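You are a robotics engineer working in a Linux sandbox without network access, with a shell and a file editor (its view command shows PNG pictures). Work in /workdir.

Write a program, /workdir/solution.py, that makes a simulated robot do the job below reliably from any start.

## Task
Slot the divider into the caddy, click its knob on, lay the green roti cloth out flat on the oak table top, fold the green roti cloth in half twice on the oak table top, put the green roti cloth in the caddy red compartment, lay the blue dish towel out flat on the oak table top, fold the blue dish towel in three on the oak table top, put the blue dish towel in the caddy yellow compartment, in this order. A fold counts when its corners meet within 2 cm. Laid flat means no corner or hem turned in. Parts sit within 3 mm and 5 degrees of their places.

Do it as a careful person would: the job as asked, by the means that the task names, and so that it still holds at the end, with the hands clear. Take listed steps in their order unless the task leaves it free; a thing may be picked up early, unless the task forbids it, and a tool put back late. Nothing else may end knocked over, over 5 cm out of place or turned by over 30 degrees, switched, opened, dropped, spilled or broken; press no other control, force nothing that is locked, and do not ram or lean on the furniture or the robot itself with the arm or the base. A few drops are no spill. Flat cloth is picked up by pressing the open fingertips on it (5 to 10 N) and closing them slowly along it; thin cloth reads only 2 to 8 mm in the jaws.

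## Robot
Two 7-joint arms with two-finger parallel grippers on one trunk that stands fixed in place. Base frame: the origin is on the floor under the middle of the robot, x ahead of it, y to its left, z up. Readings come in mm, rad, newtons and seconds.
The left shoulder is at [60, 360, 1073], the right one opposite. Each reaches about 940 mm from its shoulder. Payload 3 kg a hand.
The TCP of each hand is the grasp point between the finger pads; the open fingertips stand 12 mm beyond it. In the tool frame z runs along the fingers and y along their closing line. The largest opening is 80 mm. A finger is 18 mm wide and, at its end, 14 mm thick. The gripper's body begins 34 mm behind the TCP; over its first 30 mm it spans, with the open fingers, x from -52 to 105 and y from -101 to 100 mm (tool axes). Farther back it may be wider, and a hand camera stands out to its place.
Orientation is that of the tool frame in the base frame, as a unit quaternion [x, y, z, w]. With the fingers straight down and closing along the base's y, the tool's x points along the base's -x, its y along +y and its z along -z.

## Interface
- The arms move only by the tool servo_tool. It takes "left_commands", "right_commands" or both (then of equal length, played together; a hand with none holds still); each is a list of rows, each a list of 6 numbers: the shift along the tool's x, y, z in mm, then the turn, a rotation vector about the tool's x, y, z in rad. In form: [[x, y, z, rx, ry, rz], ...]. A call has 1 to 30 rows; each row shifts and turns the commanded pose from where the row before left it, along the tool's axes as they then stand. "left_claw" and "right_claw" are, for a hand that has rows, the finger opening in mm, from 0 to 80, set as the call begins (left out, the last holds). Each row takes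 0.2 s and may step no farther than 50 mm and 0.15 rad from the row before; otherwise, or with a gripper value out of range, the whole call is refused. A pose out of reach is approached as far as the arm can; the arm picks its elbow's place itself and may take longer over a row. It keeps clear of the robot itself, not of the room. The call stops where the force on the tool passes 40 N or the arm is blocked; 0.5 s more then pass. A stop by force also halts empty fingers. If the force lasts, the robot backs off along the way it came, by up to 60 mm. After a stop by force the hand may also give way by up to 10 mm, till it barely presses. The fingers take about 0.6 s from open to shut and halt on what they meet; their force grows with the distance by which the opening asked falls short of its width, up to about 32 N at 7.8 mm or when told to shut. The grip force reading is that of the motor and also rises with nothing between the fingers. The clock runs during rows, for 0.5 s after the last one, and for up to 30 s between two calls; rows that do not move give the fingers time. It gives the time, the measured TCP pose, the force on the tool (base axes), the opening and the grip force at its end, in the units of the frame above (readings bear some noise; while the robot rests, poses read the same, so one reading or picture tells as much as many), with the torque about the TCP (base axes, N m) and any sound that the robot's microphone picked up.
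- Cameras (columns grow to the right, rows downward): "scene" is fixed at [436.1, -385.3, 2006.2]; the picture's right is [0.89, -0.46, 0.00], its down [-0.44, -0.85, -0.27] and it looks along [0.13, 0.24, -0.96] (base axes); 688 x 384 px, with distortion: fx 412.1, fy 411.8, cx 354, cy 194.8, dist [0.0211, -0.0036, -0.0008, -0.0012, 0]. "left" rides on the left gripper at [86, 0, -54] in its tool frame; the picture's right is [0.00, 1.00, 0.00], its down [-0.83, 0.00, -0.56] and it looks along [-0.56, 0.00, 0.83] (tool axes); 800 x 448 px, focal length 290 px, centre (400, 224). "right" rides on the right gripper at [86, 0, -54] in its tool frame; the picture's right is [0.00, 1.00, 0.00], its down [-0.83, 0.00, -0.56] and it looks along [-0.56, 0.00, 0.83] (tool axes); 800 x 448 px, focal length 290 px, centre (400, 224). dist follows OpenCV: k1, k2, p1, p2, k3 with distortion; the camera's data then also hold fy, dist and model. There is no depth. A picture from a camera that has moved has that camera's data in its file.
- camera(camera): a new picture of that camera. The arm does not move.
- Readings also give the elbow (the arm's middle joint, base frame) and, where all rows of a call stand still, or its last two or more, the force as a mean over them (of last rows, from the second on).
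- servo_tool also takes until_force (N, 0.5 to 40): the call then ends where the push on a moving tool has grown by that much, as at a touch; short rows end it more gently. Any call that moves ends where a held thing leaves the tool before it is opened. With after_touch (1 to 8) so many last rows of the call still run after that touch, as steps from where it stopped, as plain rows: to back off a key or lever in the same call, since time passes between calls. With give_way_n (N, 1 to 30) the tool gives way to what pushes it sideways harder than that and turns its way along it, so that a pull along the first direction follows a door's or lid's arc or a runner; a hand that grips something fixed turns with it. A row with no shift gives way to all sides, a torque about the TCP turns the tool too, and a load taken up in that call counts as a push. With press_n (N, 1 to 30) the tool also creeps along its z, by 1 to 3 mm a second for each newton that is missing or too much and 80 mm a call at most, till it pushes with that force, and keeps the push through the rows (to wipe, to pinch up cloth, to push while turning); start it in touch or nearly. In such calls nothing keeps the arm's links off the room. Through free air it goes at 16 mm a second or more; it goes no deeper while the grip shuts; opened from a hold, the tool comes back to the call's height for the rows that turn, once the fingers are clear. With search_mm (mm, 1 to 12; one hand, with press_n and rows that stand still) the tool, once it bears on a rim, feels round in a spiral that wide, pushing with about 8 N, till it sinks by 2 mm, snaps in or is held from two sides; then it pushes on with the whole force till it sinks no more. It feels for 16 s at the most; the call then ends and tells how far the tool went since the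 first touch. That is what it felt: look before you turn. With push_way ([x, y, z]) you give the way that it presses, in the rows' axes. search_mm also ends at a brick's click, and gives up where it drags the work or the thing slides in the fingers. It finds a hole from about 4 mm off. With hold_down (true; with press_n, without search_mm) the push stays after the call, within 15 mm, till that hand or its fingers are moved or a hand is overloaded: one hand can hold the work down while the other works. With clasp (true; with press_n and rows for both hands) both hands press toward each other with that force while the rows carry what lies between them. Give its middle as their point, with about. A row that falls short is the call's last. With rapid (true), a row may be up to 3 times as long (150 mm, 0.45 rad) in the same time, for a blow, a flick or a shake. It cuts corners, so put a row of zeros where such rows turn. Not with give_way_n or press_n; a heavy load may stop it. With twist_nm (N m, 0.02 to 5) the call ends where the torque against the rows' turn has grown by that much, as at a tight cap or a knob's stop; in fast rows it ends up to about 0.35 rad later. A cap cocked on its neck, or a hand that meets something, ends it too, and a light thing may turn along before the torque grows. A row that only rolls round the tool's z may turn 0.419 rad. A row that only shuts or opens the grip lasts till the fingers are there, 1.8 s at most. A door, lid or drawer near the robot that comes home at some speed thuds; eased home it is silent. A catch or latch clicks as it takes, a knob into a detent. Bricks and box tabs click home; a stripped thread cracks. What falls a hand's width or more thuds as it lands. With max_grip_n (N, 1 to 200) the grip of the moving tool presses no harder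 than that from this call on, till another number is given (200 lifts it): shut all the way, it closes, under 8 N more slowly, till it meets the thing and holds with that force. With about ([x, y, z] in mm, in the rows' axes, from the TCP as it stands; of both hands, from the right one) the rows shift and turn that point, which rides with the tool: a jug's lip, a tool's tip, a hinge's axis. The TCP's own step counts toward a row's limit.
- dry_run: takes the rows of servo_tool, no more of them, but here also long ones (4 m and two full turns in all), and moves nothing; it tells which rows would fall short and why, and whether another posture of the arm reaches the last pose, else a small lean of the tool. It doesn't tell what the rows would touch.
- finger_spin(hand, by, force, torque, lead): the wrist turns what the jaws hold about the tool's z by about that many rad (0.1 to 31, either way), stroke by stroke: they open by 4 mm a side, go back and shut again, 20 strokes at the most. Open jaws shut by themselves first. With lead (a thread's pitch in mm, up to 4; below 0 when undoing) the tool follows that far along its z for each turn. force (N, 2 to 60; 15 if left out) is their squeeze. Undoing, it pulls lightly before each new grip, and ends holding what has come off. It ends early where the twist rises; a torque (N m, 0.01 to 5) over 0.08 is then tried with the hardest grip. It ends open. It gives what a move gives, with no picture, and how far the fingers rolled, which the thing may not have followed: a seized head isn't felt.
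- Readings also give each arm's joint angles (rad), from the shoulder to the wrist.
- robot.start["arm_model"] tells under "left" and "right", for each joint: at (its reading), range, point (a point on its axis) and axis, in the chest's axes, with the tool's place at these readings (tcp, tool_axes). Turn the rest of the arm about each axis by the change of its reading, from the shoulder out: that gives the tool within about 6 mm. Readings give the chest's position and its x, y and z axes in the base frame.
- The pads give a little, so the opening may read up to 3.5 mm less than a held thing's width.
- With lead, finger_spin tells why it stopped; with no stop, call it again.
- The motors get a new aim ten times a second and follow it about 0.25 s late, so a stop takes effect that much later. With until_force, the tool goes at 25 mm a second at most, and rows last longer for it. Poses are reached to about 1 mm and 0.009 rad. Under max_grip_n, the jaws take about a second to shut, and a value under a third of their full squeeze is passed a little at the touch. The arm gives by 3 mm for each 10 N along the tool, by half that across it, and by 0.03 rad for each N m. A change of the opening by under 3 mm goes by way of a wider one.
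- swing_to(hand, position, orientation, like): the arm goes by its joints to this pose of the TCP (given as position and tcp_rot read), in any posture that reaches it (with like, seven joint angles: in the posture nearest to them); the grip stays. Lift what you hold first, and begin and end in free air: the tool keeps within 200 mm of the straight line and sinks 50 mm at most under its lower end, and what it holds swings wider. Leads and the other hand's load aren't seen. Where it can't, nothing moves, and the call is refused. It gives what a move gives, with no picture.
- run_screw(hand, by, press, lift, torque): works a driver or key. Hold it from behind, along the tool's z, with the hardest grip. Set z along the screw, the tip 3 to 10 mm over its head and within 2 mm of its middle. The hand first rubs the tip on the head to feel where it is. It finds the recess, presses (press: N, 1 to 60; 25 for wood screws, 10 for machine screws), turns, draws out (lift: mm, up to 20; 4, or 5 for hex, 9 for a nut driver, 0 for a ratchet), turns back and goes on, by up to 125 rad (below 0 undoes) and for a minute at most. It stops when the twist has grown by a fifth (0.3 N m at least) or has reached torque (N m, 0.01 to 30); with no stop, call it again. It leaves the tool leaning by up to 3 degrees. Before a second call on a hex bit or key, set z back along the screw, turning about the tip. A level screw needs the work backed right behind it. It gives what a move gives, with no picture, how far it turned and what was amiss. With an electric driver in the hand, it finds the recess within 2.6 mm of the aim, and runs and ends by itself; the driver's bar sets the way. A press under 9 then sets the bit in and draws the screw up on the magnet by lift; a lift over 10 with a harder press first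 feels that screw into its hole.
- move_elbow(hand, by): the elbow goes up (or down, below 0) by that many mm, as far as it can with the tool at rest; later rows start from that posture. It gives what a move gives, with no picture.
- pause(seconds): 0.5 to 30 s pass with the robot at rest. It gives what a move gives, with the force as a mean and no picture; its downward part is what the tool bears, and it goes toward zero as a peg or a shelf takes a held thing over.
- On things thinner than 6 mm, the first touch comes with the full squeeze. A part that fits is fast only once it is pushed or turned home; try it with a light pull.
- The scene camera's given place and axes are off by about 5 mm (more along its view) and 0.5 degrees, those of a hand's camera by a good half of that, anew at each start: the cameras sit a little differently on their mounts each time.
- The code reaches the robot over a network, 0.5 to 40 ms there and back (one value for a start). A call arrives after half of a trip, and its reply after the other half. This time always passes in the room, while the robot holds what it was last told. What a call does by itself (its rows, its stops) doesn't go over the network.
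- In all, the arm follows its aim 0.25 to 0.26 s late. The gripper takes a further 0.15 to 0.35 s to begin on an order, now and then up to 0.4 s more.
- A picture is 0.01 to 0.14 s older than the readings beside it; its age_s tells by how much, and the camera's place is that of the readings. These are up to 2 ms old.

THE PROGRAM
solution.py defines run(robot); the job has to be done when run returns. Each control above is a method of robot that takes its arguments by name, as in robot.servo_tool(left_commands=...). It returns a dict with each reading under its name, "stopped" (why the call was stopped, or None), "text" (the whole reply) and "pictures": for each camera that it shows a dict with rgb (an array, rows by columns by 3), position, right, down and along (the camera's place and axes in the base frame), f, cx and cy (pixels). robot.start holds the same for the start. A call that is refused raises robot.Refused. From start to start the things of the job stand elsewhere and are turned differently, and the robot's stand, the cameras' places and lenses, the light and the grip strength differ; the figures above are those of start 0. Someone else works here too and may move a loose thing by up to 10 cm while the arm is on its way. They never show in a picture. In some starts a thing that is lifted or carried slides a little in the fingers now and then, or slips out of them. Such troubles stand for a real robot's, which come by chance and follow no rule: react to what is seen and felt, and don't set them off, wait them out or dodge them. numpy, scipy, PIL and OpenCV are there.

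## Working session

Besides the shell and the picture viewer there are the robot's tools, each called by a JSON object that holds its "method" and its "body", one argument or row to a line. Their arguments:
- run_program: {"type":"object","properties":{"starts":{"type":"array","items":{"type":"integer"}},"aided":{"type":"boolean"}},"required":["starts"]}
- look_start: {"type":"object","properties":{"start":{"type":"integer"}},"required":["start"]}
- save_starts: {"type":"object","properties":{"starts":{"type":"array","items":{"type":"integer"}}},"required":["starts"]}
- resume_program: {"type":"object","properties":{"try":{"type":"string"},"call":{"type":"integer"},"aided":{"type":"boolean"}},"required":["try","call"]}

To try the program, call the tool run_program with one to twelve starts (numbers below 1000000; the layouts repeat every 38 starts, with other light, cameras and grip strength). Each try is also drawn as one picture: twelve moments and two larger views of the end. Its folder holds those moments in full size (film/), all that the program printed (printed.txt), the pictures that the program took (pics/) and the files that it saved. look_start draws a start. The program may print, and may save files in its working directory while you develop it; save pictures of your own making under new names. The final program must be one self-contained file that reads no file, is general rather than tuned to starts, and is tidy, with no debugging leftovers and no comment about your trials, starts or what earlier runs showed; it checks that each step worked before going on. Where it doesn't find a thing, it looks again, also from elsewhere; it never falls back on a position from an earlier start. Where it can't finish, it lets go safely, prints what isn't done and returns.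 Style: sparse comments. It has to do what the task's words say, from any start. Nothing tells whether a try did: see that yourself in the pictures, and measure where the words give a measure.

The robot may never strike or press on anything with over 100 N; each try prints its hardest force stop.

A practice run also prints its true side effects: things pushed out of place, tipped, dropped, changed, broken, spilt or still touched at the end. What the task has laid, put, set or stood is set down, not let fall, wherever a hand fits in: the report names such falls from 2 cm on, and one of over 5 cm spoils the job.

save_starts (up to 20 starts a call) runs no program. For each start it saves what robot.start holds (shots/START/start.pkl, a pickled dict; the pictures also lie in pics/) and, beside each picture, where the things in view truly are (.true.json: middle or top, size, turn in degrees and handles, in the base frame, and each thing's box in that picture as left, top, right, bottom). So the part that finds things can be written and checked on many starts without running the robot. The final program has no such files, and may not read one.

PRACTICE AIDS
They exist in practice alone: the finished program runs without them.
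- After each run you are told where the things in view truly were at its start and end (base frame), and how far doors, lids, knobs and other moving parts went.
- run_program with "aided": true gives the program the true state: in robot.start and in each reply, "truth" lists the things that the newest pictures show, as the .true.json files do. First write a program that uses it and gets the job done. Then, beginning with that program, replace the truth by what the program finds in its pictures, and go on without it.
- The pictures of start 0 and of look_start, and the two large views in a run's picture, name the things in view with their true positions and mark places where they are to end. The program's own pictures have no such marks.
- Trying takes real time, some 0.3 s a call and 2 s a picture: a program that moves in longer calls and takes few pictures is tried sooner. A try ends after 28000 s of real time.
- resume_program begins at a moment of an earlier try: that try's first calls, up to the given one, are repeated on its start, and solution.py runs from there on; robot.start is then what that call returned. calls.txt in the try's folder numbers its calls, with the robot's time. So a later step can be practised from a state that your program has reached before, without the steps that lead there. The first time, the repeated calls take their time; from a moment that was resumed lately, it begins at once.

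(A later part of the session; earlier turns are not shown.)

```bash
cd /workdir && cat dev/p3_cloth.py
```

```text
SIZE = {'green': (290.0, 290.0), 'blue': (253.0, 382.0)}
PACKET = {'green': (145.0, 145.0), 'blue': (127.0, 253.0)}
BAY = {'green': (WALL - HALF[1], SLOT - BOARD[1]), 'blue': (SLOT + BOARD[1], HALF[1] - WALL)}
INNER, OUTER = 385.0, 785.0
ASIDE = {'left': (vec(500, 540, 980), tool(-0.9)), 'right': (vec(330, -760, 980), tool(-0.3))}
GENTLY, DEEP = 1.0, 26
SLOWLY = (4, 4, 6, 8, 10, 10, 10)
LIFTS, TRIES = 30, 6
LIFTS, TRIES, CAP = 16, 2, 1050  #dbg
class Capped(Exception): pass  #dbg


def sides_of(q):
    return np.linalg.norm(q - np.roll(q, -1, 0), axis=1)


def crease(q, side, share, inset):
    """Two points on the line that cuts this side of a quadrangle, and the opposite one, at that share."""
    q = np.roll(q, -side, 0)
    a, b = q[0] + share * (q[1] - q[0]), q[3] + share * (q[2] - q[3])
    inset = min(inset, (norm(b - a) - 116) / 2)
    return [a + inset * unit(b - a), b - inset * unit(b - a)]


def splay_for(angle, span):
    """How far two hands lean apart so that one arm clears the other."""
    return 0.17 * np.clip((abs(math.cos(angle)) - 0.35) / 0.3, 0, 1) * (span < 310)


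def over(xy, height):
    return at(xy, TOP + TIP + height)


def above(grips, height):
    return {h: (over(p, height), R) for h, (p, R) in grips.items()}


class Frame:
    """A place on the table for a cloth: u runs away from the robot, v to the left."""

    def __init__(self, centre, angle):
        self.centre, self.u = np.array(centre, float), way(angle)
        self.v = perp(self.u)

    def point(self, along, across):
        return self.centre + along * self.u + across * self.v


class Linen:
    """Finding a cloth and laying it out flat."""
    colour = None

    def __init__(self, bench):
        self.bench, self.arms, self.table = bench, bench.arms, bench.table
        self.edge, self.border = self.table[0] - TABLE[0] + 10, self.table[1] - 10
        if bench.holder:
            end = bench.holder[0] + 110 * lengthways(bench.holder)
            self.border = max(self.border, end[1] + 35 if end[0] < 830 else -math.inf)
        self.last = self.table + vec(-60, 290)
        self.trail = vec(0, 0)

    def recover(self):
        """Set down whatever is held, and bring both arms back to their plain posture."""
        a = self.arms
        held = [h for h in HANDS if GENTLY + 0.2 < a.width(h) < 15]
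        if held:
            drop = min(a.aim[h][0][2] for h in held) - TOP - 35
            a.play(a.route([a.shifted(held, -UP * max(drop - 75, 0))], 30))
            a.feel(a.shifted(held, -UP * np.clip(drop, 1, 75)), 5)
        a.hold(HANDS, 2, claw=60)
        a.play(a.route([a.rise()]))
        for h in HANDS:
            a.play(a.route([{h: (at(a.aim[h][0], TOP + 250), a.aim[h][1])}]))
            a.untwist(h, *PARK[h])

    def look_down(self, h, xy, height, yaw=0.0):
        a = self.arms
        if a.read['clock'] > CAP and height > 400: raise Capped  #dbg
        a.move(a.rise(), {h: a.nearer(h, *eye(at(xy - 15 * way(yaw), TOP + height), tool(yaw, -0.35))), OTHER[h]: PARK[OTHER[h]]}, claw=80)
        a.relax()
        return a.look(h)

    def survey(self, height=430):
        """The cloth's outline from above, from elsewhere if it is not wholly in sight."""
        xy, seen = self.last, []
        elsewhere = [self.table + p for p in ((-150, 300), (-150, -300), (100, 250), (100, -300))]
        while len(seen) < 3:
            view = self.look_down('left' if xy[1] > self.table[1] - 80 else 'right', xy, height + 40 * len(seen))
            lo, hi = np.maximum(self.table - TABLE + 10, xy - 420), np.minimum(self.table + TABLE - 10, xy + 420)
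            s = Sheet(view, self.colour, lo, hi, TOP + 2)
            if s.area:
                seen.append(s)
                xy = s.middle
                if s.whole:
                    break
            elif elsewhere:
                xy = elsewhere.pop(0)
            else:
                raise Trouble('it is not in sight')
        self.last = s.middle
        return s

    def touch(self, grips, opening):
        a = self.arms
        a.move(a.rise(), above(grips, 110), above(grips, 60), claw=opening)
        a.move(above(grips, 40), above(grips, 24))
        a.feel(above(grips, 5), 5)

    def press(self, hands, newtons, level=False):
        """Bear down; with level, rock each hand till its two fingertips share the load."""
        a, rock = self.arms, dict.fromkeys(hands, 0.0)
        for _ in range(5):
            a.play({h: [(a.aim[h][0], turn(a.aim[h][1][:, 0], rock[h]) @ a.aim[h][1])] * 4 for h in hands}, press_n=newtons)
            bias = {h: 2000 * a.aim[h][1][:, 0] @ a.read[h + '_moment'] / (newtons * (a.width(h) + 14)) * level for h in hands}
            rock = {h: b * (0.008 + 0.008 * min(abs(b), 1)) for h, b in bias.items()}
            log('rock', *[np.r_[a.force(h)[2], 100 * bias[h]] for h in hands])  #dbg
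            if all(a.force(h)[2] > 0.6 * newtons and abs(bias[h]) < 0.3 for h in hands):
                return

    def pinch(self, grips, opening, steps=(), still=(0, 0), thickest=26):
        """Press on the cloth and close, first by small steps, in which the finger toward `still` stays put.
        True if each hand has a fold of cloth that is not wedged; else the fingers smooth it out again."""
        a = self.arms
        self.touch(grips, opening)
        self.press(grips, 8, level=bool(steps))
        if len(steps) == 5: wide_spy(self, 'seed')  #dbg
        for step, closed in zip(steps, np.cumsum(steps)):
            a.play(a.route([a.shifted(grips, at(still, 0) * step / 2)]), claw=opening - closed, press_n=8)
        for _ in range(2):
            if a.hold(grips, 3, claw=GENTLY, press_n=8):
                break
        say(a, 'pinch')  #dbg
        log('widths', opening, [a.width(h) for h in grips])  #dbg
        if getattr(self, 'peek', 0): jaws(self, grips); print('w', *[a.width(h) for h in grips], end=' ')  #dbg
        if all(GENTLY + 0.2 < a.width(h) < thickest for h in grips):
            return True
        print('MISS', end=' ')  #dbg
        a.hold(grips, 4, claw=opening, press_n=6)
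        return False

    def usable(self, h, p, R, opening=40):
        a, q = self.arms, over(p, 3)
        fingers = [vec(x, side * (opening / 2 + y), TIP) for x in (-9, 9) for y in (0, 14) for side in (-1, 1)] + [vec(0, y, TIP) for y in (-10, 0, 10)]
        return (a.spare(h, q, R) > 2 and a.radius(h, q) > 340 and abs(a.roll(h, q, R)) < 2.75 and p[0] > self.edge + 8
                and self.bench.room(q + np.vstack([HAND, fingers]) @ R.T + self.on_floor(p) * 6 * UP, hollow=True) > 1)

    def on_floor(self, p):
        caddy = self.bench.caddy
        return (abs((at(p, 0) - caddy[0]) @ caddy[1])[:2] < HALF).all()

    def grip(self, h, p, yaw, splay=0.0):
        """A pose for a pinch at p, leaning about the closing line if reach or the caddy call for it."""
        for lean in (splay, 0, -0.15, 0.15, -0.3, 0.3, -0.45):
            if self.usable(h, p, tool(yaw, lean)):
                return p, tool(yaw, lean)

    def pair(self, points, ways):
        """Share two grips out between the hands; each camera looks along its way."""
        for hands in (HANDS, HANDS[::-1]):
            gap = (points[0] - points[1]) * SIDE[hands[0]]
            if gap[1] > -40 and norm(gap) > 130 + 60 * unit(gap)[0] ** 2:
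                grips = {h: self.grip(h, p, heading(d), splay_for(heading(gap), norm(gap))) for h, p, d in zip(hands, points, ways)}
                if all(grips.values()):
                    return grips

    def options(self, s, inset):
        """Ways to lift the cloth by two points: score, grips, the way into the cloth, its length that way, kind."""
        n, (short, long) = len(s.rim), SIZE[s.colour]
        edge = lambda k: s.rim[k % n] + inset * s.inward[k % n]
        margin = lambda span: int(np.clip(span / 2 - 101, 17, 38))
        sides = lambda k, m: (long, short) if s.lengthwise[(k + np.arange(m)) % n].mean() > 0.5 else (short, long)
        for k0, m in s.hems:
            i, j = (k0 + margin(m)) % n, (k0 + m - margin(m)) % n
            grips = self.pair([edge(i), edge(j)], [s.along[(i + 5) % n], -s.along[j - 5]])
            if grips:
                body, (full, hang) = perp(unit(s.rim[j] - s.rim[i])), sides(k0, m)
                share = min(m / full, 1.0)
                score = 230 + 370 * share + 150 * share * (s.square_at(k0) + s.square_at(k0 + m)) - 50 * body @ self.trail
                yield score, grips, body, hang, 'hem'
        for c in s.corners:
            for d in s.corners:
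                u, gap = unit(d.point - c.point), norm(d.point - c.point)
                if c.square * d.square > 0.07 and c.ways[1] @ u > 0.8 and d.ways[0] @ u < -0.8:
                    full, hang = sides(c.k, (d.k - c.k) % n)
                    grips = -60 < gap - full < 15 and self.pair([edge(c.k + margin(gap)), edge(d.k - margin(gap))], [c.ways[1], d.ways[0]])
                    if grips:
                        yield 330 + 500 * math.sqrt(c.square * d.square) - 50 * perp(u) @ self.trail, grips, perp(u), hang, 'hem'
        for c, d in itertools.permutations(s.corners, 2):
            u, gap = unit(d.point - c.point), norm(d.point - c.point)
            for sense, hem in zip((-1, 1), c.ways):
                full, hang = sides(c.k + min(0, 40 * sense), 40)
                if c.square > 0.15 and hem @ u > 0.85 and 0.6 < gap / full < 1.04:
                    grips = self.pair([edge(c.k + sense * 22), d.point + (inset + DEEP) * d.inward], [hem, d.inward])
                    if grips:
                        yield 330 + 200 * math.sqrt(c.square) + 100 * gap / full * (hem @ u) ** 4, grips, sense * perp(u), hang, 'next'
        for k0, m in s.hems:
            for end, d in ((k0, 1), (k0 + m, -1)):
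                k = (end + d * min(m - 14, 110)) % n
                for c in s.corners:
                    p, q = edge(k), c.point + (inset + DEEP) * c.inward
                    reach = norm(c.point - s.rim[end % n])
                    grips = norm(q - p) > 200 and self.pair([p, q], [s.along[k] * np.sign(s.along[k] @ (q - p)), c.inward])
                    if grips:
                        body = perp(unit(q - p)) * np.sign(perp(q - p) @ s.inward[k])
                        score = 170 * s.square_at(end) + 100 * c.square + min(m, 124) + 0.5 * min(reach, 380) - max(reach - 390, 0)
                        yield score, grips, body, 0.45 * (short + long), 'skew'

    def place(self, length, width):
        """Where a cloth of this size lies best within reach of both hands."""
        def room(f):
            gaps = [f.point(-length / 2, -width / 2)[0] - self.edge - 5]
            for h in HANDS:
                for end in (-1, 1):
                    r = self.arms.radius(h, f.point(end * (length / 2 - 10), SIDE[h] * (width / 2 - 18)))
                    gaps += [r - INNER, OUTER - r]
            return min(gaps + [25]) - 20 * abs(heading(f.u) + 0.1) - abs(f.centre[0] - 590) / 50
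        return max((Frame((x, self.border + (width * math.cos(t) + length * math.sin(t)) / 2), -t)
                    for x in range(500, 720, 10) for t in np.arange(0, 0.6, 0.05)), key=room)

    def duo(self, centre, angle, span, height, tilt=0.0, splay=0.0):
        """Both hands on a line, the left one toward angle, their fingers tilted about it."""
        splay = max(splay, splay_for(angle, span))
        turned = lambda h, t: turn(at(way(angle), 0), t) @ tool(angle + math.pi * (h == 'left'), splay)
        return {h: self.arms.stretched(h, over(centre + SIDE[h] * span / 2 * way(angle), height), turned(h, t), 0.3)
                for h, t in zip(HANDS, np.broadcast_to(tilt, 2))}

    def sweep(self, span, stops, splay=0.0):
        """Poses for both hands through stops of centre, angle, height and tilt."""
        poses = []
        for now, stop in zip(stops, stops[1:]):
            n = int(abs(stop[1] - now[1]) / 0.13) + 1
            for t in np.arange(1, n + 1) / n:
                centre, angle, height, tilt = (x + (y - x) * t for x, y in zip(now, stop))
                poses.append(self.duo(centre, angle, span, height, tilt, splay))
        return poses

    def abreast(self, f, along, span, height, tilt=0.0):
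        return self.duo(f.point(along, 0), heading(f.v), span, height, tilt, 0.15 * (span < 170))

    def within(self, f, along, span, height):
        a = self.arms
        while abs(along) > 5 and any(a.spare(h, p, R) < 5 or a.radius(h, p) < INNER - 25 - height / 5 for h, (p, R) in self.abreast(f, along, span, height).items()):
            along -= 5 * np.sign(along)
        return along

    def spread(self, grips, body, length, misses, turn_over):
        """Lift by two grips, pull taut, shake and lay down dragging, maybe other side up; None if out of reach."""
        a = self.arms
        gap = grips['left'][0] - grips['right'][0]
        span, hang, angle = norm(gap) - 10, length - 30, wrap(heading(gap) - 1.5) + 1.5
        ahead, top = -1 if (perp(gap) @ body < 0) != turn_over else 1, hang + 45
        f = self.place(length, np.clip(span + 95, 257, SIZE[self.colour][1]))
        middle = self.within(f, -ahead * 60, span + 150, top)
        centre = grips['right'][0] + gap / 2
        lift = [above(grips, 70)] + self.sweep(span, [(centre, angle, 70, 0), (centre, angle, 130, 0), (f.point(middle, 0), heading(f.v), top, 0)], 0.15 * (span < 170))
        if not a.can(above(grips, 110), above(grips, 0), *lift):
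            return None
        if not self.pinch(grips, 40 + 8 * misses):
            return False
        a.move(*lift, step=40)
        a.feel(self.abreast(f, middle, span + 150, top), 2.5)
        was = span  #dbg
        span = norm(a.pose('left')[0] - a.pose('right')[0]) - 5
        log('spread', ahead, was, span); log('w', a.width('left'), a.width('right'))  #dbg
        f = self.place(length, np.clip(span + 85, 257, SIZE[self.colour][1]))
        self.last = f.centre
        end = self.within(f, ahead * (length / 2 - 32), span, 0)
        start = self.within(f, end - ahead * (hang + 100), span, top)
        a.move(self.abreast(f, start, span, top))
        a.move(*[self.abreast(f, start + ahead * d, span, top) for d in (110, 0, 110, 0, 0, 0, 0, 0)], step=140, rapid=True)
        graze = np.clip(abs(end - start) - hang + 35, 30, 120)
        a.move(self.abreast(f, start, span, hang + 14), self.abreast(f, start + ahead * graze, span, hang - 14),
               self.abreast(f, end - ahead * 15, span, 38, -0.2 * ahead), self.abreast(f, end, span, 25, -0.5 * ahead), step=36)
        say(a, 'laid')  #dbg
        a.hold(HANDS, 2, claw=56)
        self.trail = -ahead * f.u
        return True

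    def brush(self, q, k, gap):
        """Pin the cloth behind a turned-up corner with one finger and brush it open with the other; False if out of reach."""
        a, out = self.arms, -unit(unit(q[k - 1] - q[k]) + unit(q[k - 3] - q[k]))
        pin, openings = q[k] - (2 * gap + 18) * out, np.linspace(3, min(2 * gap + 14, 80), 6)
        heel = lambda R, opening: turn(at(perp(out), 0), -1.3 / (opening + 21)) @ R
        for h, side in itertools.product(sorted(HANDS, key=lambda h: abs(a.radius(h, pin) - 570)), (1, -1)):
            grip = self.grip(h, pin + out * openings[-1] / 2, heading(out) + side * math.pi / 2)
            start = grip and {h: (pin, heel(grip[1], 3))}
            if grip and self.usable(h, *start[h]) and a.can({OTHER[h]: PARK[OTHER[h]]}, above(start, 110), above(start, 0), above({h: grip}, 0)):
                break
        else:
            return False
        a.move(a.rise(), {OTHER[h]: PARK['right'] if h == 'left' else ASIDE['left']})
        self.touch(start, 3)
        self.press([h], 7)
        spy(self, 'brush', [h])  #dbg
        for opening in openings[1:]:
            a.play({h: [(at(pin + out * opening / 2, a.aim[h][0][2]), heel(grip[1], opening))]}, claw=opening, press_n=7)
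        spy(self, 'brush', [h])  #dbg
        a.play({h: [(a.aim[h][0], turn(at(perp(out), 0), 0.01) @ grip[1])] * 4}, press_n=7)
        return True

    def holds(self, s, misses, inmost):
        """Single grips on the cloth, the best first: behind its corners and other tips, then on any part of it."""
        tips = s.corners + [Corner(s, k) for k in range(0, len(s.rim), 30) if s.bend[k] > 0.2]
        tips.sort(key=lambda c: -c.square - norm(c.point - s.middle) / 150 - (c in s.corners))
        for c in [] if inmost else tips[misses // 2:]:
            yield c.point + (14 + DEEP - 10 * (misses % 2)) * c.inward, heading(-c.inward)
        depth = ndimage.distance_transform_edt(s.mask)[::14, ::14]
        for k in np.argsort(-depth.ravel())[misses:(depth > 8).sum()]:
            for yaw in (1.57, 0):
                yield s.lo + 14 * vec(*np.unravel_index(k, depth.shape))[::-1], yaw

    def trawl(self, s, start, end, misses=0, inmost=False):
        """Lift by one point and lay down dragging, that point first; the right hand fetches it from afar."""
        a = self.arms
        for h in HANDS if s.middle[1] > self.table[1] - 60 else ['right']:
            if h == 'right':
                start, end = vec(start[0], self.border - 20), vec(start[0], self.border + 170)
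            ahead = heading(end - start)
            for p, yaw in self.holds(s, misses, inmost):
                flip = min((0, math.pi), key=lambda flip: max(abs(a.roll(h, at(q, 0), tool(y + flip))) for q, y in ((p, yaw), (start, ahead), (end, ahead))))
                grip = self.grip(h, p, yaw + flip)
                if grip:
                    break
            else:
                continue
            draw(s, 'one', [p])  #dbg
            print('one' + h[0], end=' ')  #dbg
            a.move(a.rise(), {OTHER[h]: PARK['right'] if h == 'left' else ASIDE['left']})
            if not self.pinch({h: grip}, 34 if inmost else 42):
                return False
            hang = math.hypot(*SIZE[s.colour]) - 40
            pose = lambda xy, height: {h: a.stretched(h, over(xy, height), tool(ahead + flip), 0.35 if height < 100 else 0.6)}
            lift = [pose((2 * p + s.middle) / 3, 200)] if h == 'left' else [a.rise(), pose(p, hang + 90)]
            a.move(*lift, pose(start, hang + (40 if h == 'left' else 90)), step=40)
            a.hold([h], 2)
            a.move(pose(start, hang), pose(end + 30 * unit(start - end), 22), pose(end, 10), step=40)
            say(a, 'laid')  #dbg
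            a.hold([h], 2, claw=50)
            self.trail, self.last = vec(0, 0), (start + end) / 2
            return True
        raise Trouble('it is out of reach')

    def trawl_across(self, s, misses=0, inmost=False):
        x = max(self.edge + 130, 470)
        return self.trawl(s, vec(x, self.border - 60), vec(x, self.border + (330 if self.colour == 'green' else 390)), misses, inmost)

    def set_aside(self):
        """Move the cloth to the table's left end if it lies where another is to be worked on."""
        for misses in range(4):
            s = self.survey()
            if not ((s.rim[:, 1] < self.border + 360) & (s.rim[:, 0] < 800)).any():
                return
            y = self.table[1] + TABLE[1] - 100
            self.trawl(s, vec(max(430, self.edge + 50), y), vec(830, y), misses)

    def flaws(self, s):
        """By how much the outline falls short of the cloth's full shape: at its worst side, and at each corner."""
        q, dents = s.quad()
        sides = sides_of(q) if sides_of(q)[0] < sides_of(q)[1] else np.roll(sides_of(q), 1)
        short = np.tile(SIZE[s.colour], 2) - sides
        blunt = np.linalg.norm(s.rim[:, None] - q, axis=2).min(0)
        print('|', s.area // 1000, end=' ')  #dbg
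        if s.area > 0.85 * np.prod(SIZE[s.colour]): print('d%d g%d s%d' % (dents.max(), blunt.max(), short.max()), end=' ')  #dbg
        log('survey', s.colour, s.area, sides_of(q), dents, s.hems, [(int(c.k), round(c.square, 2)) for c in s.corners])  #dbg
        return max(dents.max() * (dents.max() > blunt.max() + 3), short.max() - 3, (short[:2] + short[2:]).max() / 2), blunt

    def flatten(self, heap, packet=False):
        """Lift and lay the cloth again and again till all four hems and corners show; gives the corners."""
        full, best, stalls, misses, brushed, allowed = np.prod(SIZE[self.colour]), 0, 0, 0, 0, 9
        for _ in range(LIFTS):
            try:
                s = self.survey()
                (short, blunt), q = self.flaws(s), s.quad()[0]
                flaw, crosswise = max(short, blunt.max()), sides_of(q)[1] > sides_of(q)[0] + 60
                if flaw < allowed and not crosswise:
                    draw(s, 'flat')  #dbg
                    return q
                nearly = s.area > 0.82 * full
                ear = q[blunt.argmax()] if nearly and short < 25 and allowed < blunt.max() < 50 else None
                if ear is not None and blunt.max() < 34 and blunt.sum() < brushed - 4 and self.brush(q, blunt.argmax(), blunt.max()):
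                    draw(s, 'brush'); print('BRUSH', end=' ')  #dbg
                    brushed = blunt.sum()
                    continue
                stalls, brushed = 0 if s.area > 1.06 * best else stalls + (not misses), 0 if ear is None else math.inf
                best, allowed = max(best, s.area), min(allowed + 0.6 * (flaw < 20), 13)

                def merit(option):
                    score, grips, body, length, _ = option
                    if ear is not None:
                        score += min(norm(p - ear) for p, _ in grips.values())
                    if stalls % 4 == 3:
                        return score - 200 * nearly * abs(body[0])
                    return score + length * (4 if flaw < 20 else 1.5 * nearly)
                options = sorted(self.options(s, 14 + 4 * misses), key=merit, reverse=True)
                if heap or not nearly and stalls > 1 or stalls > 7 or misses > 2:
                    options = [o for o in options if o[0] > 650 and heap and s.area > 0.55 * full]
                done = None
                for _, grips, body, length, kind in options[:5]:
                    done = self.spread(grips, body, length, misses, turn_over=ear is not None)
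                    if done is not None:
                        print(kind + 'X' * int(ear is not None), end=' ')  #dbg
                        draw(s, kind, [p for p, R in grips.values()])  #dbg
                        break
                else:
                    done, best = self.trawl_across(s, misses, heap and packet), 0
                misses, heap = 0 if done else (misses + 1) % 6, heap and not done
            except Trouble as e:
                print('TROUBLE', e, end=' ')  #dbg
                self.recover()
        s = self.survey()  #dbg
        if s.area > 0.93 * full and sides_of(s.quad()[0])[1] < sides_of(s.quad()[0])[0] + 60: draw(s, 'flat'); return s.quad()[0]  #dbg
        raise Trouble('it would not lie flat')
```

```bash
cd /workdir && cat dev/p0_core.py dev/p1_sheet.py dev/x_dbg.py dev/x_id.py
```

```text
import itertools
import math
from functools import partial

import cv2
import numpy as np
from scipy import ndimage, optimize
from scipy.spatial.transform import Rotation as Rot

HANDS = ('left', 'right')
OTHER = {'left': 'right', 'right': 'left'}
SIDE = {'left': 1, 'right': -1}
UP = np.array([0.0, 0.0, 1.0])
DOWN = np.diag([-1.0, 1.0, -1.0])
CAMERA_AT = np.array([86.0, 0.0, -54.0])
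TIP = 12.0
TOP = 730.0
STRETCH = 708.0


class Trouble(Exception):
    pass


def vec(*a):
    return np.array(a, float)


def at(p, z):
    return vec(p[0], p[1], z)


def norm(v):
    return float(np.linalg.norm(v))


def unit(v):
    return np.asarray(v, float) / (norm(v) + 1e-12)


def heading(v):
    return math.atan2(v[1], v[0])


def way(a):
    return vec(math.cos(a), math.sin(a))


def perp(v):
    return vec(-v[1], v[0])


def wrap(a, period=2 * math.pi):
    return (a + period / 2) % period - period / 2


def turn(axis, angle):
    return Rot.from_rotvec(unit(axis) * angle).as_matrix()


def tool(yaw=0.0, lean=0.0, toward=None):
    """Fingers down, camera looking toward yaw; the fingers then lean to that heading or to `toward`."""
    t = yaw if toward is None else toward
    return turn(vec(math.sin(t), -math.cos(t), 0), lean) @ turn(UP, yaw) @ DOWN


def yaw_of(R):
    M = R @ DOWN
    return math.atan2(M[1, 0] - M[0, 1], M[0, 0] + M[1, 1])


def disc(r):
    return cv2.getStructuringElement(cv2.MORPH_ELLIPSE, (2 * int(r) + 1,) * 2)


def morph(mask, op, r):
    return cv2.morphologyEx(mask.astype(np.uint8), op, disc(r)) > 0


def blur(img, sigma):
    return cv2.GaussianBlur(img.astype(np.float32), (0, 0), sigma)


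class View:
    """A hand camera's picture, with the camera's pose corrected by its mount error."""

    def __init__(self, pic, tcp, width, mount):
        self.rgb = pic['rgb']
        self.f, self.centre = pic['f'], vec(pic['cx'], pic['cy']) - 0.5
        self.told = np.array(pic['position'], float), np.array([pic['right'], pic['down'], pic['along']], float).T
        self.tcp, self.width = tcp, width
        self.remount(mount)

    def remount(self, mount):
        p, A = self.told
        self.origin, self.axes = p + A @ mount[:3], A @ Rot.from_rotvec(mount[3:6]).as_matrix()

    def project(self, P):
        c = (np.asarray(P, float) - self.origin) @ self.axes
        return np.where(c[..., 2:] > 5, self.centre + self.f * c[..., :2] / np.maximum(c[..., 2:], 5), -1e4)

    def ray(self, uv):
        q = (np.asarray(uv, float) - self.centre) / self.f
        return np.concatenate([q, np.ones_like(q[..., :1])], -1) @ self.axes.T

    def hit(self, uv, z):
        d = self.ray(uv)
        return self.origin + d * (z - self.origin[2]) / np.minimum(d[..., 2:], -1e-3)

    def clear(self, uv):
        """Pixels inside the picture that the fingers do not cover."""
        h, w = self.rgb.shape[:2]
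        u, v = uv[..., 0], uv[..., 1]
        side = np.abs(u - self.centre[0])
        free = (v < 290) | (side < 1.35 * self.width - 18) | (side > 1.5 * self.width + 62 + 0.9 * (v - 290))
        return free & (u > 1) & (u < w - 2) & (v > 1) & (v < h - 2)

    def plan(self, lo, hi, z, cell=1.0):
        """The picture laid on the level z: columns run along x from lo, rows along y."""
        X, Y = np.meshgrid(np.arange(lo[0], hi[0], cell), np.arange(lo[1], hi[1], cell))
        uv = self.project(np.dstack([X, Y, np.full_like(X, z)])).astype(np.float32)
        return cv2.remap(self.rgb, uv, None, cv2.INTER_LINEAR), self.clear(uv)


class Arms:
    def __init__(self, robot):
        self.robot = robot
        self.read = robot.start
        self.aim = {h: self.pose(h) for h in HANDS}
        self.mount = {h: np.zeros(6) for h in HANDS}
        chest = np.array(robot.start['chest position'], float)
        self.shoulder = {h: chest + robot.start['arm_model'][h]['point'][0] for h in HANDS}

    def pose(self, h):
        return np.array(self.read[h + '_position'], float), Rot.from_quat(self.read[h + '_tcp_rot']).as_matrix()

    def width(self, h):
        return self.read[h + '_width']

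    def force(self, h):
        return np.array(self.read.get(h + '_mean force', self.read[h + '_ft_force']), float)

    def wrist(self, h, p, R):
        back = p - 207 * R[:, 2]
        out = back - self.shoulder[h]
        return back - 88 * unit(out - R[:, 2] * (out @ R[:, 2]))

    def spare(self, h, p, R):
        """How much reach is left at this pose."""
        d = norm(self.wrist(h, p, R) - self.shoulder[h])
        return min(STRETCH - d, d - 235)

    def roll(self, h, p, R):
        """The last joint's turn away from the middle of its range."""
        return wrap(yaw_of(R) - heading(p - self.shoulder[h]) + SIDE[h] * 0.785)

    def radius(self, h, p):
        return norm(p[:2] - self.shoulder[h][:2])

    def line(self, h, a, b, step=48.0, rows=1):
        (p, R), (q, S) = a, b
        swing = wrap(heading(q - self.shoulder[h]) - heading(p - self.shoulder[h]))
        spin = self.roll(h, q, S) - self.roll(h, p, R) + swing
        leans = [Rot.from_matrix(M @ (turn(UP, yaw_of(M)) @ DOWN).T).as_rotvec() for M in (R, S)]
        n = max(rows, math.ceil(max(norm(q - p) / step, math.hypot(spin, norm(leans[1] - leans[0])) / 0.135)))
        return [(p + (q - p) * t, Rot.from_rotvec(leans[0] * (1 - t) + leans[1] * t).as_matrix()
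                 @ turn(UP, yaw_of(R) + spin * t) @ DOWN) for t in np.arange(1, n + 1) / n]

    def route(self, stops, step=48.0):
        """Row-by-row poses through stops, each a dict of hand: pose; the hands keep pace."""
        now = {h: self.aim[h] for stop in stops for h in stop}
        paths = {h: [] for h in now}
        for stop in filter(None, stops):
            goal = {**now, **stop}
            n = max(len(self.line(h, now[h], goal[h], step)) for h in now)
            for h in now:
                paths[h] += self.line(h, now[h], goal[h], step, n)
            now = goal
        return paths

    def rows(self, h, path):
        out = []
        for (p, R), (q, S) in zip([self.aim[h]] + path, path):
            out.append([float(v) for v in np.r_[R.T @ (q - p), Rot.from_matrix(R.T @ S).as_rotvec()]])
        return out

    def play(self, paths, claw=None, **options):
        """Run the paths; True if they were run to their end."""
        for k in range(0, len(next(iter(paths.values()))), 30):
            args = dict(options)
            for h, path in paths.items():
                args[h + '_commands'] = self.rows(h, path[k:k + 30])
                opening = claw.get(h) if isinstance(claw, dict) else claw
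                if opening is not None and k == 0:
                    args[h + '_claw'] = float(opening)
            self.read = self.robot.servo_tool(**args)
            done = not self.read['stopped'] and 'out of reach' not in self.read['text']
            for h, path in paths.items():
                exact = done and 'press_n' not in options
                p, R = path[k:k + 30][-1]
                q, S = self.pose(h)
                self.aim[h] = (p if exact else q), (R if exact or Rot.from_matrix(R.T @ S).magnitude() < 0.025 else S)
            if not done:
                say(self, 'ended')  #dbg
                return False
        return True

    def move(self, *stops, step=48.0, **options):
        if not self.play(self.route(stops, step), **options):
            raise Trouble(self.read['stopped'] or 'a pose was out of reach')

    def feel(self, stop, newtons, step=10.0):
        """Move toward stop until something pushes back; True if it did."""
        return not self.play(self.route([stop], step), until_force=newtons) and bool(self.read['stopped'])

    def corrected(self, h, pose):
        """The pose to ask for so that the hand, with its present error, gets to this one."""
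        (p, R), (q, S) = self.aim[h], self.pose(h)
        return pose[0] + p - q, R @ S.T @ pose[1]

    def steer(self, h, pose, newtons):
        return self.feel({h: self.corrected(h, pose)}, newtons, 5.0)

    def can(self, *stops):
        paths = self.route(stops, 120.0)
        every = -(-len(next(iter(paths.values()))) // 30)
        args = {h + '_commands': self.rows(h, path[::-every][::-1]) for h, path in paths.items()}
        text = self.robot.dry_run(**args)['text']
        if 'fall short' in text: log('dry', text[:300])  #dbg
        return 'fall short' not in text

    def rise(self, height=125):
        return {h: (at(p, max(TOP + height, p[2])), R) for h, (p, R) in self.aim.items()}

    def shifted(self, hands, by):
        return {h: (self.aim[h][0] + by, self.aim[h][1]) for h in hands}

    def hold(self, hands, rows=1, **options):
        return self.play({h: [self.aim[h]] * rows for h in hands}, **options)

    def stretched(self, h, p, R, most=0.35):
        """The pose, leaning outward as far as the reach calls for."""
        axis = np.cross(p - self.shoulder[h], UP)
        for lean in np.arange(0, most + 0.01, 0.025):
            S = turn(axis, lean) @ R
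            if self.spare(h, p, S) > 6:
                break
        return p, S

    def nearer(self, h, p, R):
        """The pose, drawn toward the middle of the hand's reach as far as need be."""
        home = self.shoulder[h] + vec(500, 0, 0)
        while self.spare(h, p, R) < 12 and norm((home - p)[:2]) > 20:
            p = p + at(10 * unit((home - p)[:2]), 0)
        return p, R

    def untwist(self, h, p, R):
        """Swing to a pose in the plain elbow-up posture."""
        like = [-SIDE[h] * heading(p - self.shoulder[h]), 0.1, 0.0, 2.1, 0.0, 0.95, SIDE[h] * self.roll(h, p, R) - 0.785]
        try:
            self.read = self.robot.swing_to(hand=h, position=p.tolist(), orientation=Rot.from_matrix(R).as_quat().tolist(), like=like)
            self.aim[h] = self.pose(h)
        except self.robot.Refused:
            print('REFUSED', end=' ')  #dbg
            self.play(self.route([{h: (p, R)}]))
        say(self, 'untwist')  #dbg

    def relax(self):
        """Undo a twist that has crept into an upper arm."""
        for h in HANDS:
            if abs(self.read[h + '_joint angles'][2]) > 1.1:
                print('relax', end=' ')  #dbg
                self.untwist(h, *self.aim[h])

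    def look(self, h):
        reply = self.robot.camera(camera=h)
        self.truth = reply.get('truth')  #dbg
        view = View(reply['pictures'][h], self.pose(h), self.width(h), self.mount[h])
        keep(view, h)  #dbg
        return view


class Corner:
    """A tip of a cloth's outline; `square` tells how much it looks like a corner of the weave."""

    def __init__(self, sheet, k):
        n = len(sheet.rim)
        sides = [(k + d * np.arange(8, 30)) % n for d in (-1, 1)]
        self.k, self.point = k, sheet.rim[k]
        self.ways = [d * unit(sheet.along[s].mean(0)) for d, s in zip((-1, 1), sides)]
        angle = math.acos(np.clip(-self.ways[0] @ self.ways[1], -1, 1))
        skew = np.mean([sheet.skew[s].mean() for s in sides])
        blunt = max(0.0, angle - sheet.bend[k])
        self.square = math.exp(-((angle - math.pi / 2) / 0.45) ** 2 - (skew / 0.28) ** 2 - (blunt / 0.4) ** 2)
        self.inward = unit(sheet.rim[(k + 20) % n] + sheet.rim[k - 20] - 2 * self.point)


class Sheet:
    """The outline of a cloth on the table, counterclockwise in steps of 1 mm, with its hems and corners."""

    def __init__(self, view, colour, lo, hi, z, fence=None):
        self.lo, self.colour = np.array(lo, float), colour
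        self.img, seen = view.plan(lo, hi, z)
        warm, red, _ = against_oak(self.img, seen)
        dyes = {'green': (red < -0.42) & (warm - red > -0.12), 'blue': (warm < -0.85) & (warm - red < -0.35)}
        dyes = {k: morph(m & seen, cv2.MORPH_OPEN, 1) for k, m in dyes.items()}
        gap = {k: ndimage.distance_transform_edt(~m) if m.any() else np.full(m.shape, 999.0) for k, m in dyes.items()}
        mask = seen & (warm < -0.2) & (gap[colour] < 24) & (gap[colour] <= np.minimum(*gap.values()))
        if fence is not None:
            mask &= cv2.fillConvexPoly(np.zeros(mask.shape, np.uint8), np.int32(fence - self.lo), 1) > 0
        mask = ndimage.binary_fill_holes(morph(morph(mask, cv2.MORPH_CLOSE, 2), cv2.MORPH_OPEN, 2))
        labels, n = ndimage.label(mask)
        self.mask = labels == 1 + np.argmax(np.bincount(labels.ravel())[1:]) if n else mask
        self.area = int(self.mask.sum())
        if self.area < 1500:
            self.area = 0
            return
        self.whole = not (morph(self.mask, cv2.MORPH_DILATE, 3) & ~seen).any()
        self.middle = self.lo + ndimage.center_of_mass(self.mask)[::-1]
        self.ink = blur(red if colour == 'green' else warm, 1.0)
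        self.trace()
        peak = np.abs(self.bend) >= ndimage.maximum_filter1d(np.abs(self.bend), 25, mode='wrap')
        self.kinks = np.flatnonzero(peak & (np.abs(self.bend) > 0.62))
        self.corners = [Corner(self, k) for k in self.kinks if self.bend[k] > 0.85]
        self.hems = self.find_hems()

    def sample(self, img, points):
        return ndimage.map_coordinates(img, np.moveaxis((points - self.lo)[..., ::-1], -1, 0), order=1)

    def trace(self):
        c = max(cv2.findContours(self.mask.astype(np.uint8), cv2.RETR_EXTERNAL, cv2.CHAIN_APPROX_NONE)[0], key=len)[::-1, 0]
        c = ndimage.gaussian_filter1d(c.astype(float), 1.5, axis=0, mode='wrap')
        c = np.vstack([c, c[:1]])
        s = np.r_[0, np.cumsum(np.linalg.norm(np.diff(c, axis=0), axis=1))]
        c = self.rim = self.lo + np.stack([np.interp(np.arange(0, s[-1]), s, c[:, k]) for k in (0, 1)], 1)
        back, ahead = c - np.roll(c, 14, 0), np.roll(c, -14, 0) - c
        self.bend = wrap(np.arctan2(ahead[:, 1], ahead[:, 0]) - np.arctan2(back[:, 1], back[:, 0]))
        t = np.roll(c, -6, 0) - np.roll(c, 6, 0)
        self.along = t / (np.linalg.norm(t, axis=1, keepdims=True) + 1e-9)
        self.inward = np.stack([-self.along[:, 1], self.along[:, 0]], 1)
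        g = cv2.Sobel(self.ink, cv2.CV_32F, 1, 0) + 1j * cv2.Sobel(self.ink, cv2.CV_32F, 0, 1)
        weave = np.abs(g) ** 2 * morph(self.mask, cv2.MORPH_ERODE, 5) * np.exp(4j * np.angle(g))
        re, im = (self.sample(blur(a, 8 if self.colour == 'green' else 12), c + 8 * self.inward) for a in (weave.real, weave.imag))
        self.skew = np.abs(wrap(np.arctan2(im, re) / 4 - np.arctan2(t[:, 1], t[:, 0]), math.pi / 2))
        stripes = g ** 2 * morph(self.mask, cv2.MORPH_ERODE, 5)
        re, im = (self.sample(blur(a, 14), c + 14 * self.inward) for a in (stripes.real, stripes.imag))
        self.lengthwise = np.cos(np.arctan2(im, re) - 2 * np.arctan2(t[:, 1], t[:, 0])) < 0

    def find_hems(self):
        """Stretches of the outline that run with the weave, as first index and length."""
        n = len(self.rim)
        good = ndimage.median_filter(self.skew, 25, mode='wrap') < 0.24
        for c in self.corners:
            for d in (-1, 1):
                if good[(c.k + 14 * d) % n]:
                    good[(c.k + d * np.arange(15)) % n] = True
        good[self.kinks] = False
        first = int(np.argmin(good))
        labels, _ = ndimage.label(np.roll(good, -first))
        return [((s.start + first - 1) % n, s.stop - s.start + 1) for s, in ndimage.find_objects(labels) if s.stop - s.start > 50]

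    def square_at(self, k):
        return max([c.square for c in self.corners if abs(wrap(c.k - k, len(self.rim))) < 8], default=0.0)

    def box(self):
        """The four corners of the least rectangle round the outline, counterclockwise from the near right one."""
        b = cv2.boxPoints(cv2.minAreaRect((self.rim - self.lo).astype(np.float32))) + self.lo
        b = np.array(sorted(b, key=lambda p: heading(p - b.mean(0))))
        return np.roll(b, -np.argmax([unit(d) @ way(-0.2) for d in np.roll(b, -1, 0) - b]), 0)

    def quad(self):
        """Corners where the outline's four sides would meet, and by how much each side falls in at most."""
        b = self.box()
        marks = [int(np.argmin(np.linalg.norm(self.rim - p, axis=1))) for p in b]
        sides = [self.rim[(i + np.arange((j - i) % len(self.rim) + 1)) % len(self.rim)] for i, j in zip(marks, np.roll(marks, -1))]
        if min(map(len, sides)) < 30:
            return b, np.full(4, 99.0)
        lines = [cv2.fitLine(np.float32(side[8:-8]), cv2.DIST_L1, 0, 0.01, 0.01).ravel() for side in sides]
        normals = [perp(l[:2]) * np.sign(perp(l[:2]) @ (self.middle - l[2:])) for l in lines]
        if min(abs(perp(normals[k - 1]) @ normals[k]) for k in range(4)) < 0.5:
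            return b, np.full(4, 99.0)
        q = np.array([np.linalg.solve([normals[k - 1], normals[k]], [normals[k - 1] @ lines[k - 1][2:], normals[k] @ lines[k][2:]]) for k in range(4)])
        return q, np.array([((side - l[2:]) @ n).max() for side, l, n in zip(sides, lines, normals)])

    def stagger(self, corner):
        """How far apart the tips of several plies show round this corner of the outline."""
        hull, tips = np.sort(cv2.convexHull(np.float32(self.rim), returnPoints=False).ravel()), []
        for i, j in zip(hull, np.roll(hull, -1)):
            part = np.roll(self.rim, -i, 0)[:(j - i) % len(self.rim) + 1]
            ends = part[[0, -1]]
            if np.linalg.norm(ends - corner, axis=1).max() < 55 and ((part - ends[0]) @ perp(unit(ends[1] - ends[0]))).max() > 3:
                tips += list(ends)
        return max([norm(a - b) for a in tips for b in tips], default=0.0)


import time, pickle  #dbg
LOG = open('log.txt', 'w')  #dbg
COUNT = [0]  #dbg
def log(*a):  #dbg
    print(*[np.round(x, 1).tolist() if isinstance(x, (np.ndarray, float)) else x for x in a], file=LOG, flush=True)  #dbg
def say(arms, tag):  #dbg
    r = arms.read  #dbg
    log(tag, 't', r['clock'], [l for l in r['text'].split('\n') if not l.startswith(('left_', 'right_', 'chest', 'clock')) and 'joints allow' not in l], *[(h[0], r[h + '_position'], r[h + '_ft_force'], r[h + '_width'], np.array(r[h + '_joint angles'])) for h in HANDS])  #dbg
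def snap(arms, h, tag):  #dbg
    COUNT[0] += 1  #dbg
    cv2.imwrite('c%03d_%s.png' % (COUNT[0], tag), arms.robot.camera(camera=h)['pictures'][h]['rgb'][:, :, ::-1])  #dbg
def draw(s, tag, marks=(), view=None):  #dbg
    COUNT[0] += 1  #dbg
    im = np.ascontiguousarray(np.clip(s.img[:, :, ::-1] * (190.0 / np.percentile(s.img[s.img[..., 0] > 0][:, 0], 70)), 0, 255).astype(np.uint8))  #dbg
    pt = lambda p: tuple(int(round(v)) for v in p[:2] - s.lo)  #dbg
    for k0, m in s.hems:  #dbg
        cv2.polylines(im, [np.int32((s.rim - s.lo - 3 * s.inward)[(k0 + np.arange(m)) % len(s.rim)])], False, (0, 255, 255), 1)  #dbg
    for c in s.corners:  #dbg
        cv2.circle(im, pt(c.point), int(2 + 8 * c.square), (0, 0, 255), 1)  #dbg
    for p in marks:  #dbg
        cv2.circle(im, pt(p), 4, (255, 0, 255), -1)  #dbg
    cv2.imwrite('s%03d_%s.png' % (COUNT[0], tag), np.ascontiguousarray(im.transpose(1, 0, 2)[::-1, ::-1]))  #dbg
    if getattr(s, 'dump', None):  #dbg
        pickle.dump(s.dump, open('v%03d.pkl' % COUNT[0], 'wb'))  #dbg
def dump(a, h, tag):  #dbg
    COUNT[0] += 1  #dbg
    v = a.look(h)  #dbg
    cv2.imwrite('c%03d_%s.png' % (COUNT[0], tag), v.rgb[:, :, ::-1])  #dbg
    pickle.dump({k: x for k, x in v.__dict__.items() if k != 'rgb'}, open('c%03d_%s.pkl' % (COUNT[0], tag), 'wb'))  #dbg
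LOOKS = [0]  #dbg
def keep(view, h):  #dbg
    LOOKS[0] += 1  #dbg
    log('look', LOOKS[0], h)  #dbg
    pickle.dump({k: x for k, x in view.__dict__.items() if k != 'rgb'}, open('k%03d_%s.pkl' % (LOOKS[0], h), 'wb'))  #dbg
def truth(a, tag, pose):  #dbg
    for t in getattr(a, 'truth', None) or []:  #dbg
        if t['name'] in ('caddy divider', 'divider knob', 'linen caddy', 'divider holder'): log('   true', tag, t['name'], t['centre'], t['yaw'], t['tilt'], t['foot_top_z'])  #dbg
    if pose: log('   mine', tag, pose[0], yaw_of(pose[1] @ DOWN) * 57.3)  #dbg
def wide_spy(F, tag):  #dbg
    a = F.arms  #dbg
    for h in HANDS:  #dbg
        v = a.look(h); COUNT[0] += 1; p, R = a.pose(h)  #dbg
        X, Y = np.meshgrid(np.arange(-140, 140, 0.5), np.arange(40, -60, -0.5))  #dbg
        P = at(p, TOP + 2) + X[..., None] * unit(at(R[:, 1], 0)) + Y[..., None] * unit(at(R[:, 0], 0))  #dbg
        im = cv2.remap(v.rgb, v.project(P).astype(np.float32), None, cv2.INTER_LINEAR)[:, :, ::-1]  #dbg
        im = np.clip(im * (210 / np.percentile(im, 98)), 0, 255).astype(np.uint8)  #dbg
        for x in range(-130, 131, 10): cv2.line(im, (int((x + 140) * 2), 15), (int((x + 140) * 2), 25 if x % 50 else 40), (0, 0, 255), 1)  #dbg
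        cv2.imwrite('w%03d_%s_%s.png' % (COUNT[0], tag, h[0]), im)  #dbg
def closeups(F, q, tag, outs=None):  #dbg
    a = F.arms  #dbg
    if not CLOSE or tag in ('in', 'half'): return  #dbg
    ks = [np.argmin(q @ sum(outs))] if tag == 'quarter' else [0, 3] if 0 else []  #dbg
    for k in ks:  #dbg
        d = unit(unit(q[(k + 1) % 4] - q[k]) + unit(q[k - 1] - q[k]))  #dbg
        pose = a.stretched('left', over(q[k] + 5 * d, 26), tool(heading(d)))  #dbg
        up = {'left': (pose[0] + 70 * UP, pose[1])}  #dbg
        if abs(a.roll('left', *pose)) < 2.7 and a.can(up, {'left': pose}):  #dbg
            a.move(a.rise(90), up, {'left': pose}, claw=80)  #dbg
            COUNT[0] += 1; v = a.look('left')  #dbg
            im = np.ascontiguousarray(v.rgb[:, :, ::-1]); im = np.clip(im * (210 / np.percentile(im, 98)), 0, 255).astype(np.uint8)  #dbg
            ring = np.int32(v.project(np.array([at(q[k] + 20 * way(t), TOP + 2) for t in np.arange(0, 6.28, 0.15)])))  #dbg
            for u in ring: cv2.circle(im, tuple(map(int, u)), 0, (0, 0, 255), 1)  #dbg
            cv2.imwrite('c%03d_%s.png' % (COUNT[0], tag), im[::-1, ::-1])  #dbg
CLOSE = True  #dbg
def spy(F, tag, hands=HANDS):  #dbg
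    for h in hands:  #dbg
        COUNT[0] += 1; im = F.arms.look(h).rgb[::-1, ::-1, ::-1]  #dbg
        cv2.imwrite('p%03d_%s_%s.png' % (COUNT[0], tag, h[0]), np.clip(im * (210 / np.percentile(im, 98)), 0, 255).astype(np.uint8))  #dbg
def watch(F, h, down):  #dbg
    a = F.arms  #dbg
    for part in (down[:2], down[2:4], down[4:]):  #dbg
        a.move(*[{h: pose} for pose in part], step=22)  #dbg
        COUNT[0] += 1; im = a.look(h).rgb[::-1, ::-1, ::-1]  #dbg
        cv2.imwrite('q%03d_stow.png' % COUNT[0], np.clip(im * (210 / np.percentile(im, 98)), 0, 255).astype(np.uint8))  #dbg
def peep(a, h):  #dbg
    COUNT[0] += 1; im = a.look(h).rgb[::-1, ::-1, ::-1]  #dbg
    cv2.imwrite('q%03d_stow.png' % COUNT[0], np.clip(im * (210 / np.percentile(im, 98)), 0, 255).astype(np.uint8))  #dbg
def jaws(F, hands):  #dbg
    for h in hands:  #dbg
        COUNT[0] += 1; im = F.arms.look(h).rgb[::-1, ::-1, ::-1]  #dbg
        cv2.imwrite('j%03d_jaws_%s.png' % (COUNT[0], h[0]), np.clip(im * (210 / np.percentile(im, 98)), 0, 255).astype(np.uint8)[:280, 290:510])  #dbg

_L = [[632, 234, 447, -739], [479, 260, 546, -227], [661, 210, 606, -345], [568, 182, 643, -244], [474, 237, 655, -244], [602, 311, 600, -262], [525, 254, 522, -256], [501, 351, 641, -168], [526, 280, 485, -203], [524, 336, 526, -116], [592, 278, 389, -621], [502, 198, 339, -674], [580, 278, 387, -623], [502, 211, 474, -262], [539, 314, 388, -622], [440, 282, 668, -172], [570, 238, 594, -223], [622, 308, 649, -188], [483, 367, 566, -134], [617, 233, 614, -296], [502, 232, 366, -647], [559, 191, 610, -287], [648, 251, 575, -196], [653, 241, 504, -180], [502, 311, 577, -207], [479, 344, 584, -160], [606, 243, 512, -191], [489, 232, 515, -252], [592, 238, 340, -672], [599, 322, 571, -213], [628, 247, 477, -218], [479, 275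, 628, -260], [598, 202, 341, -672], [520, 392, 606, -133], [507, 355, 405, -599], [525, 289, 541, -158], [533, 218, 364, -650], [472, 211, 636, -270]]


def start_id(robot):
    s = robot.start
    return int(np.argmin(np.abs(np.array(_L) - (s["left_position"][:2] + s["right_position"][:2])).sum(1)))
```

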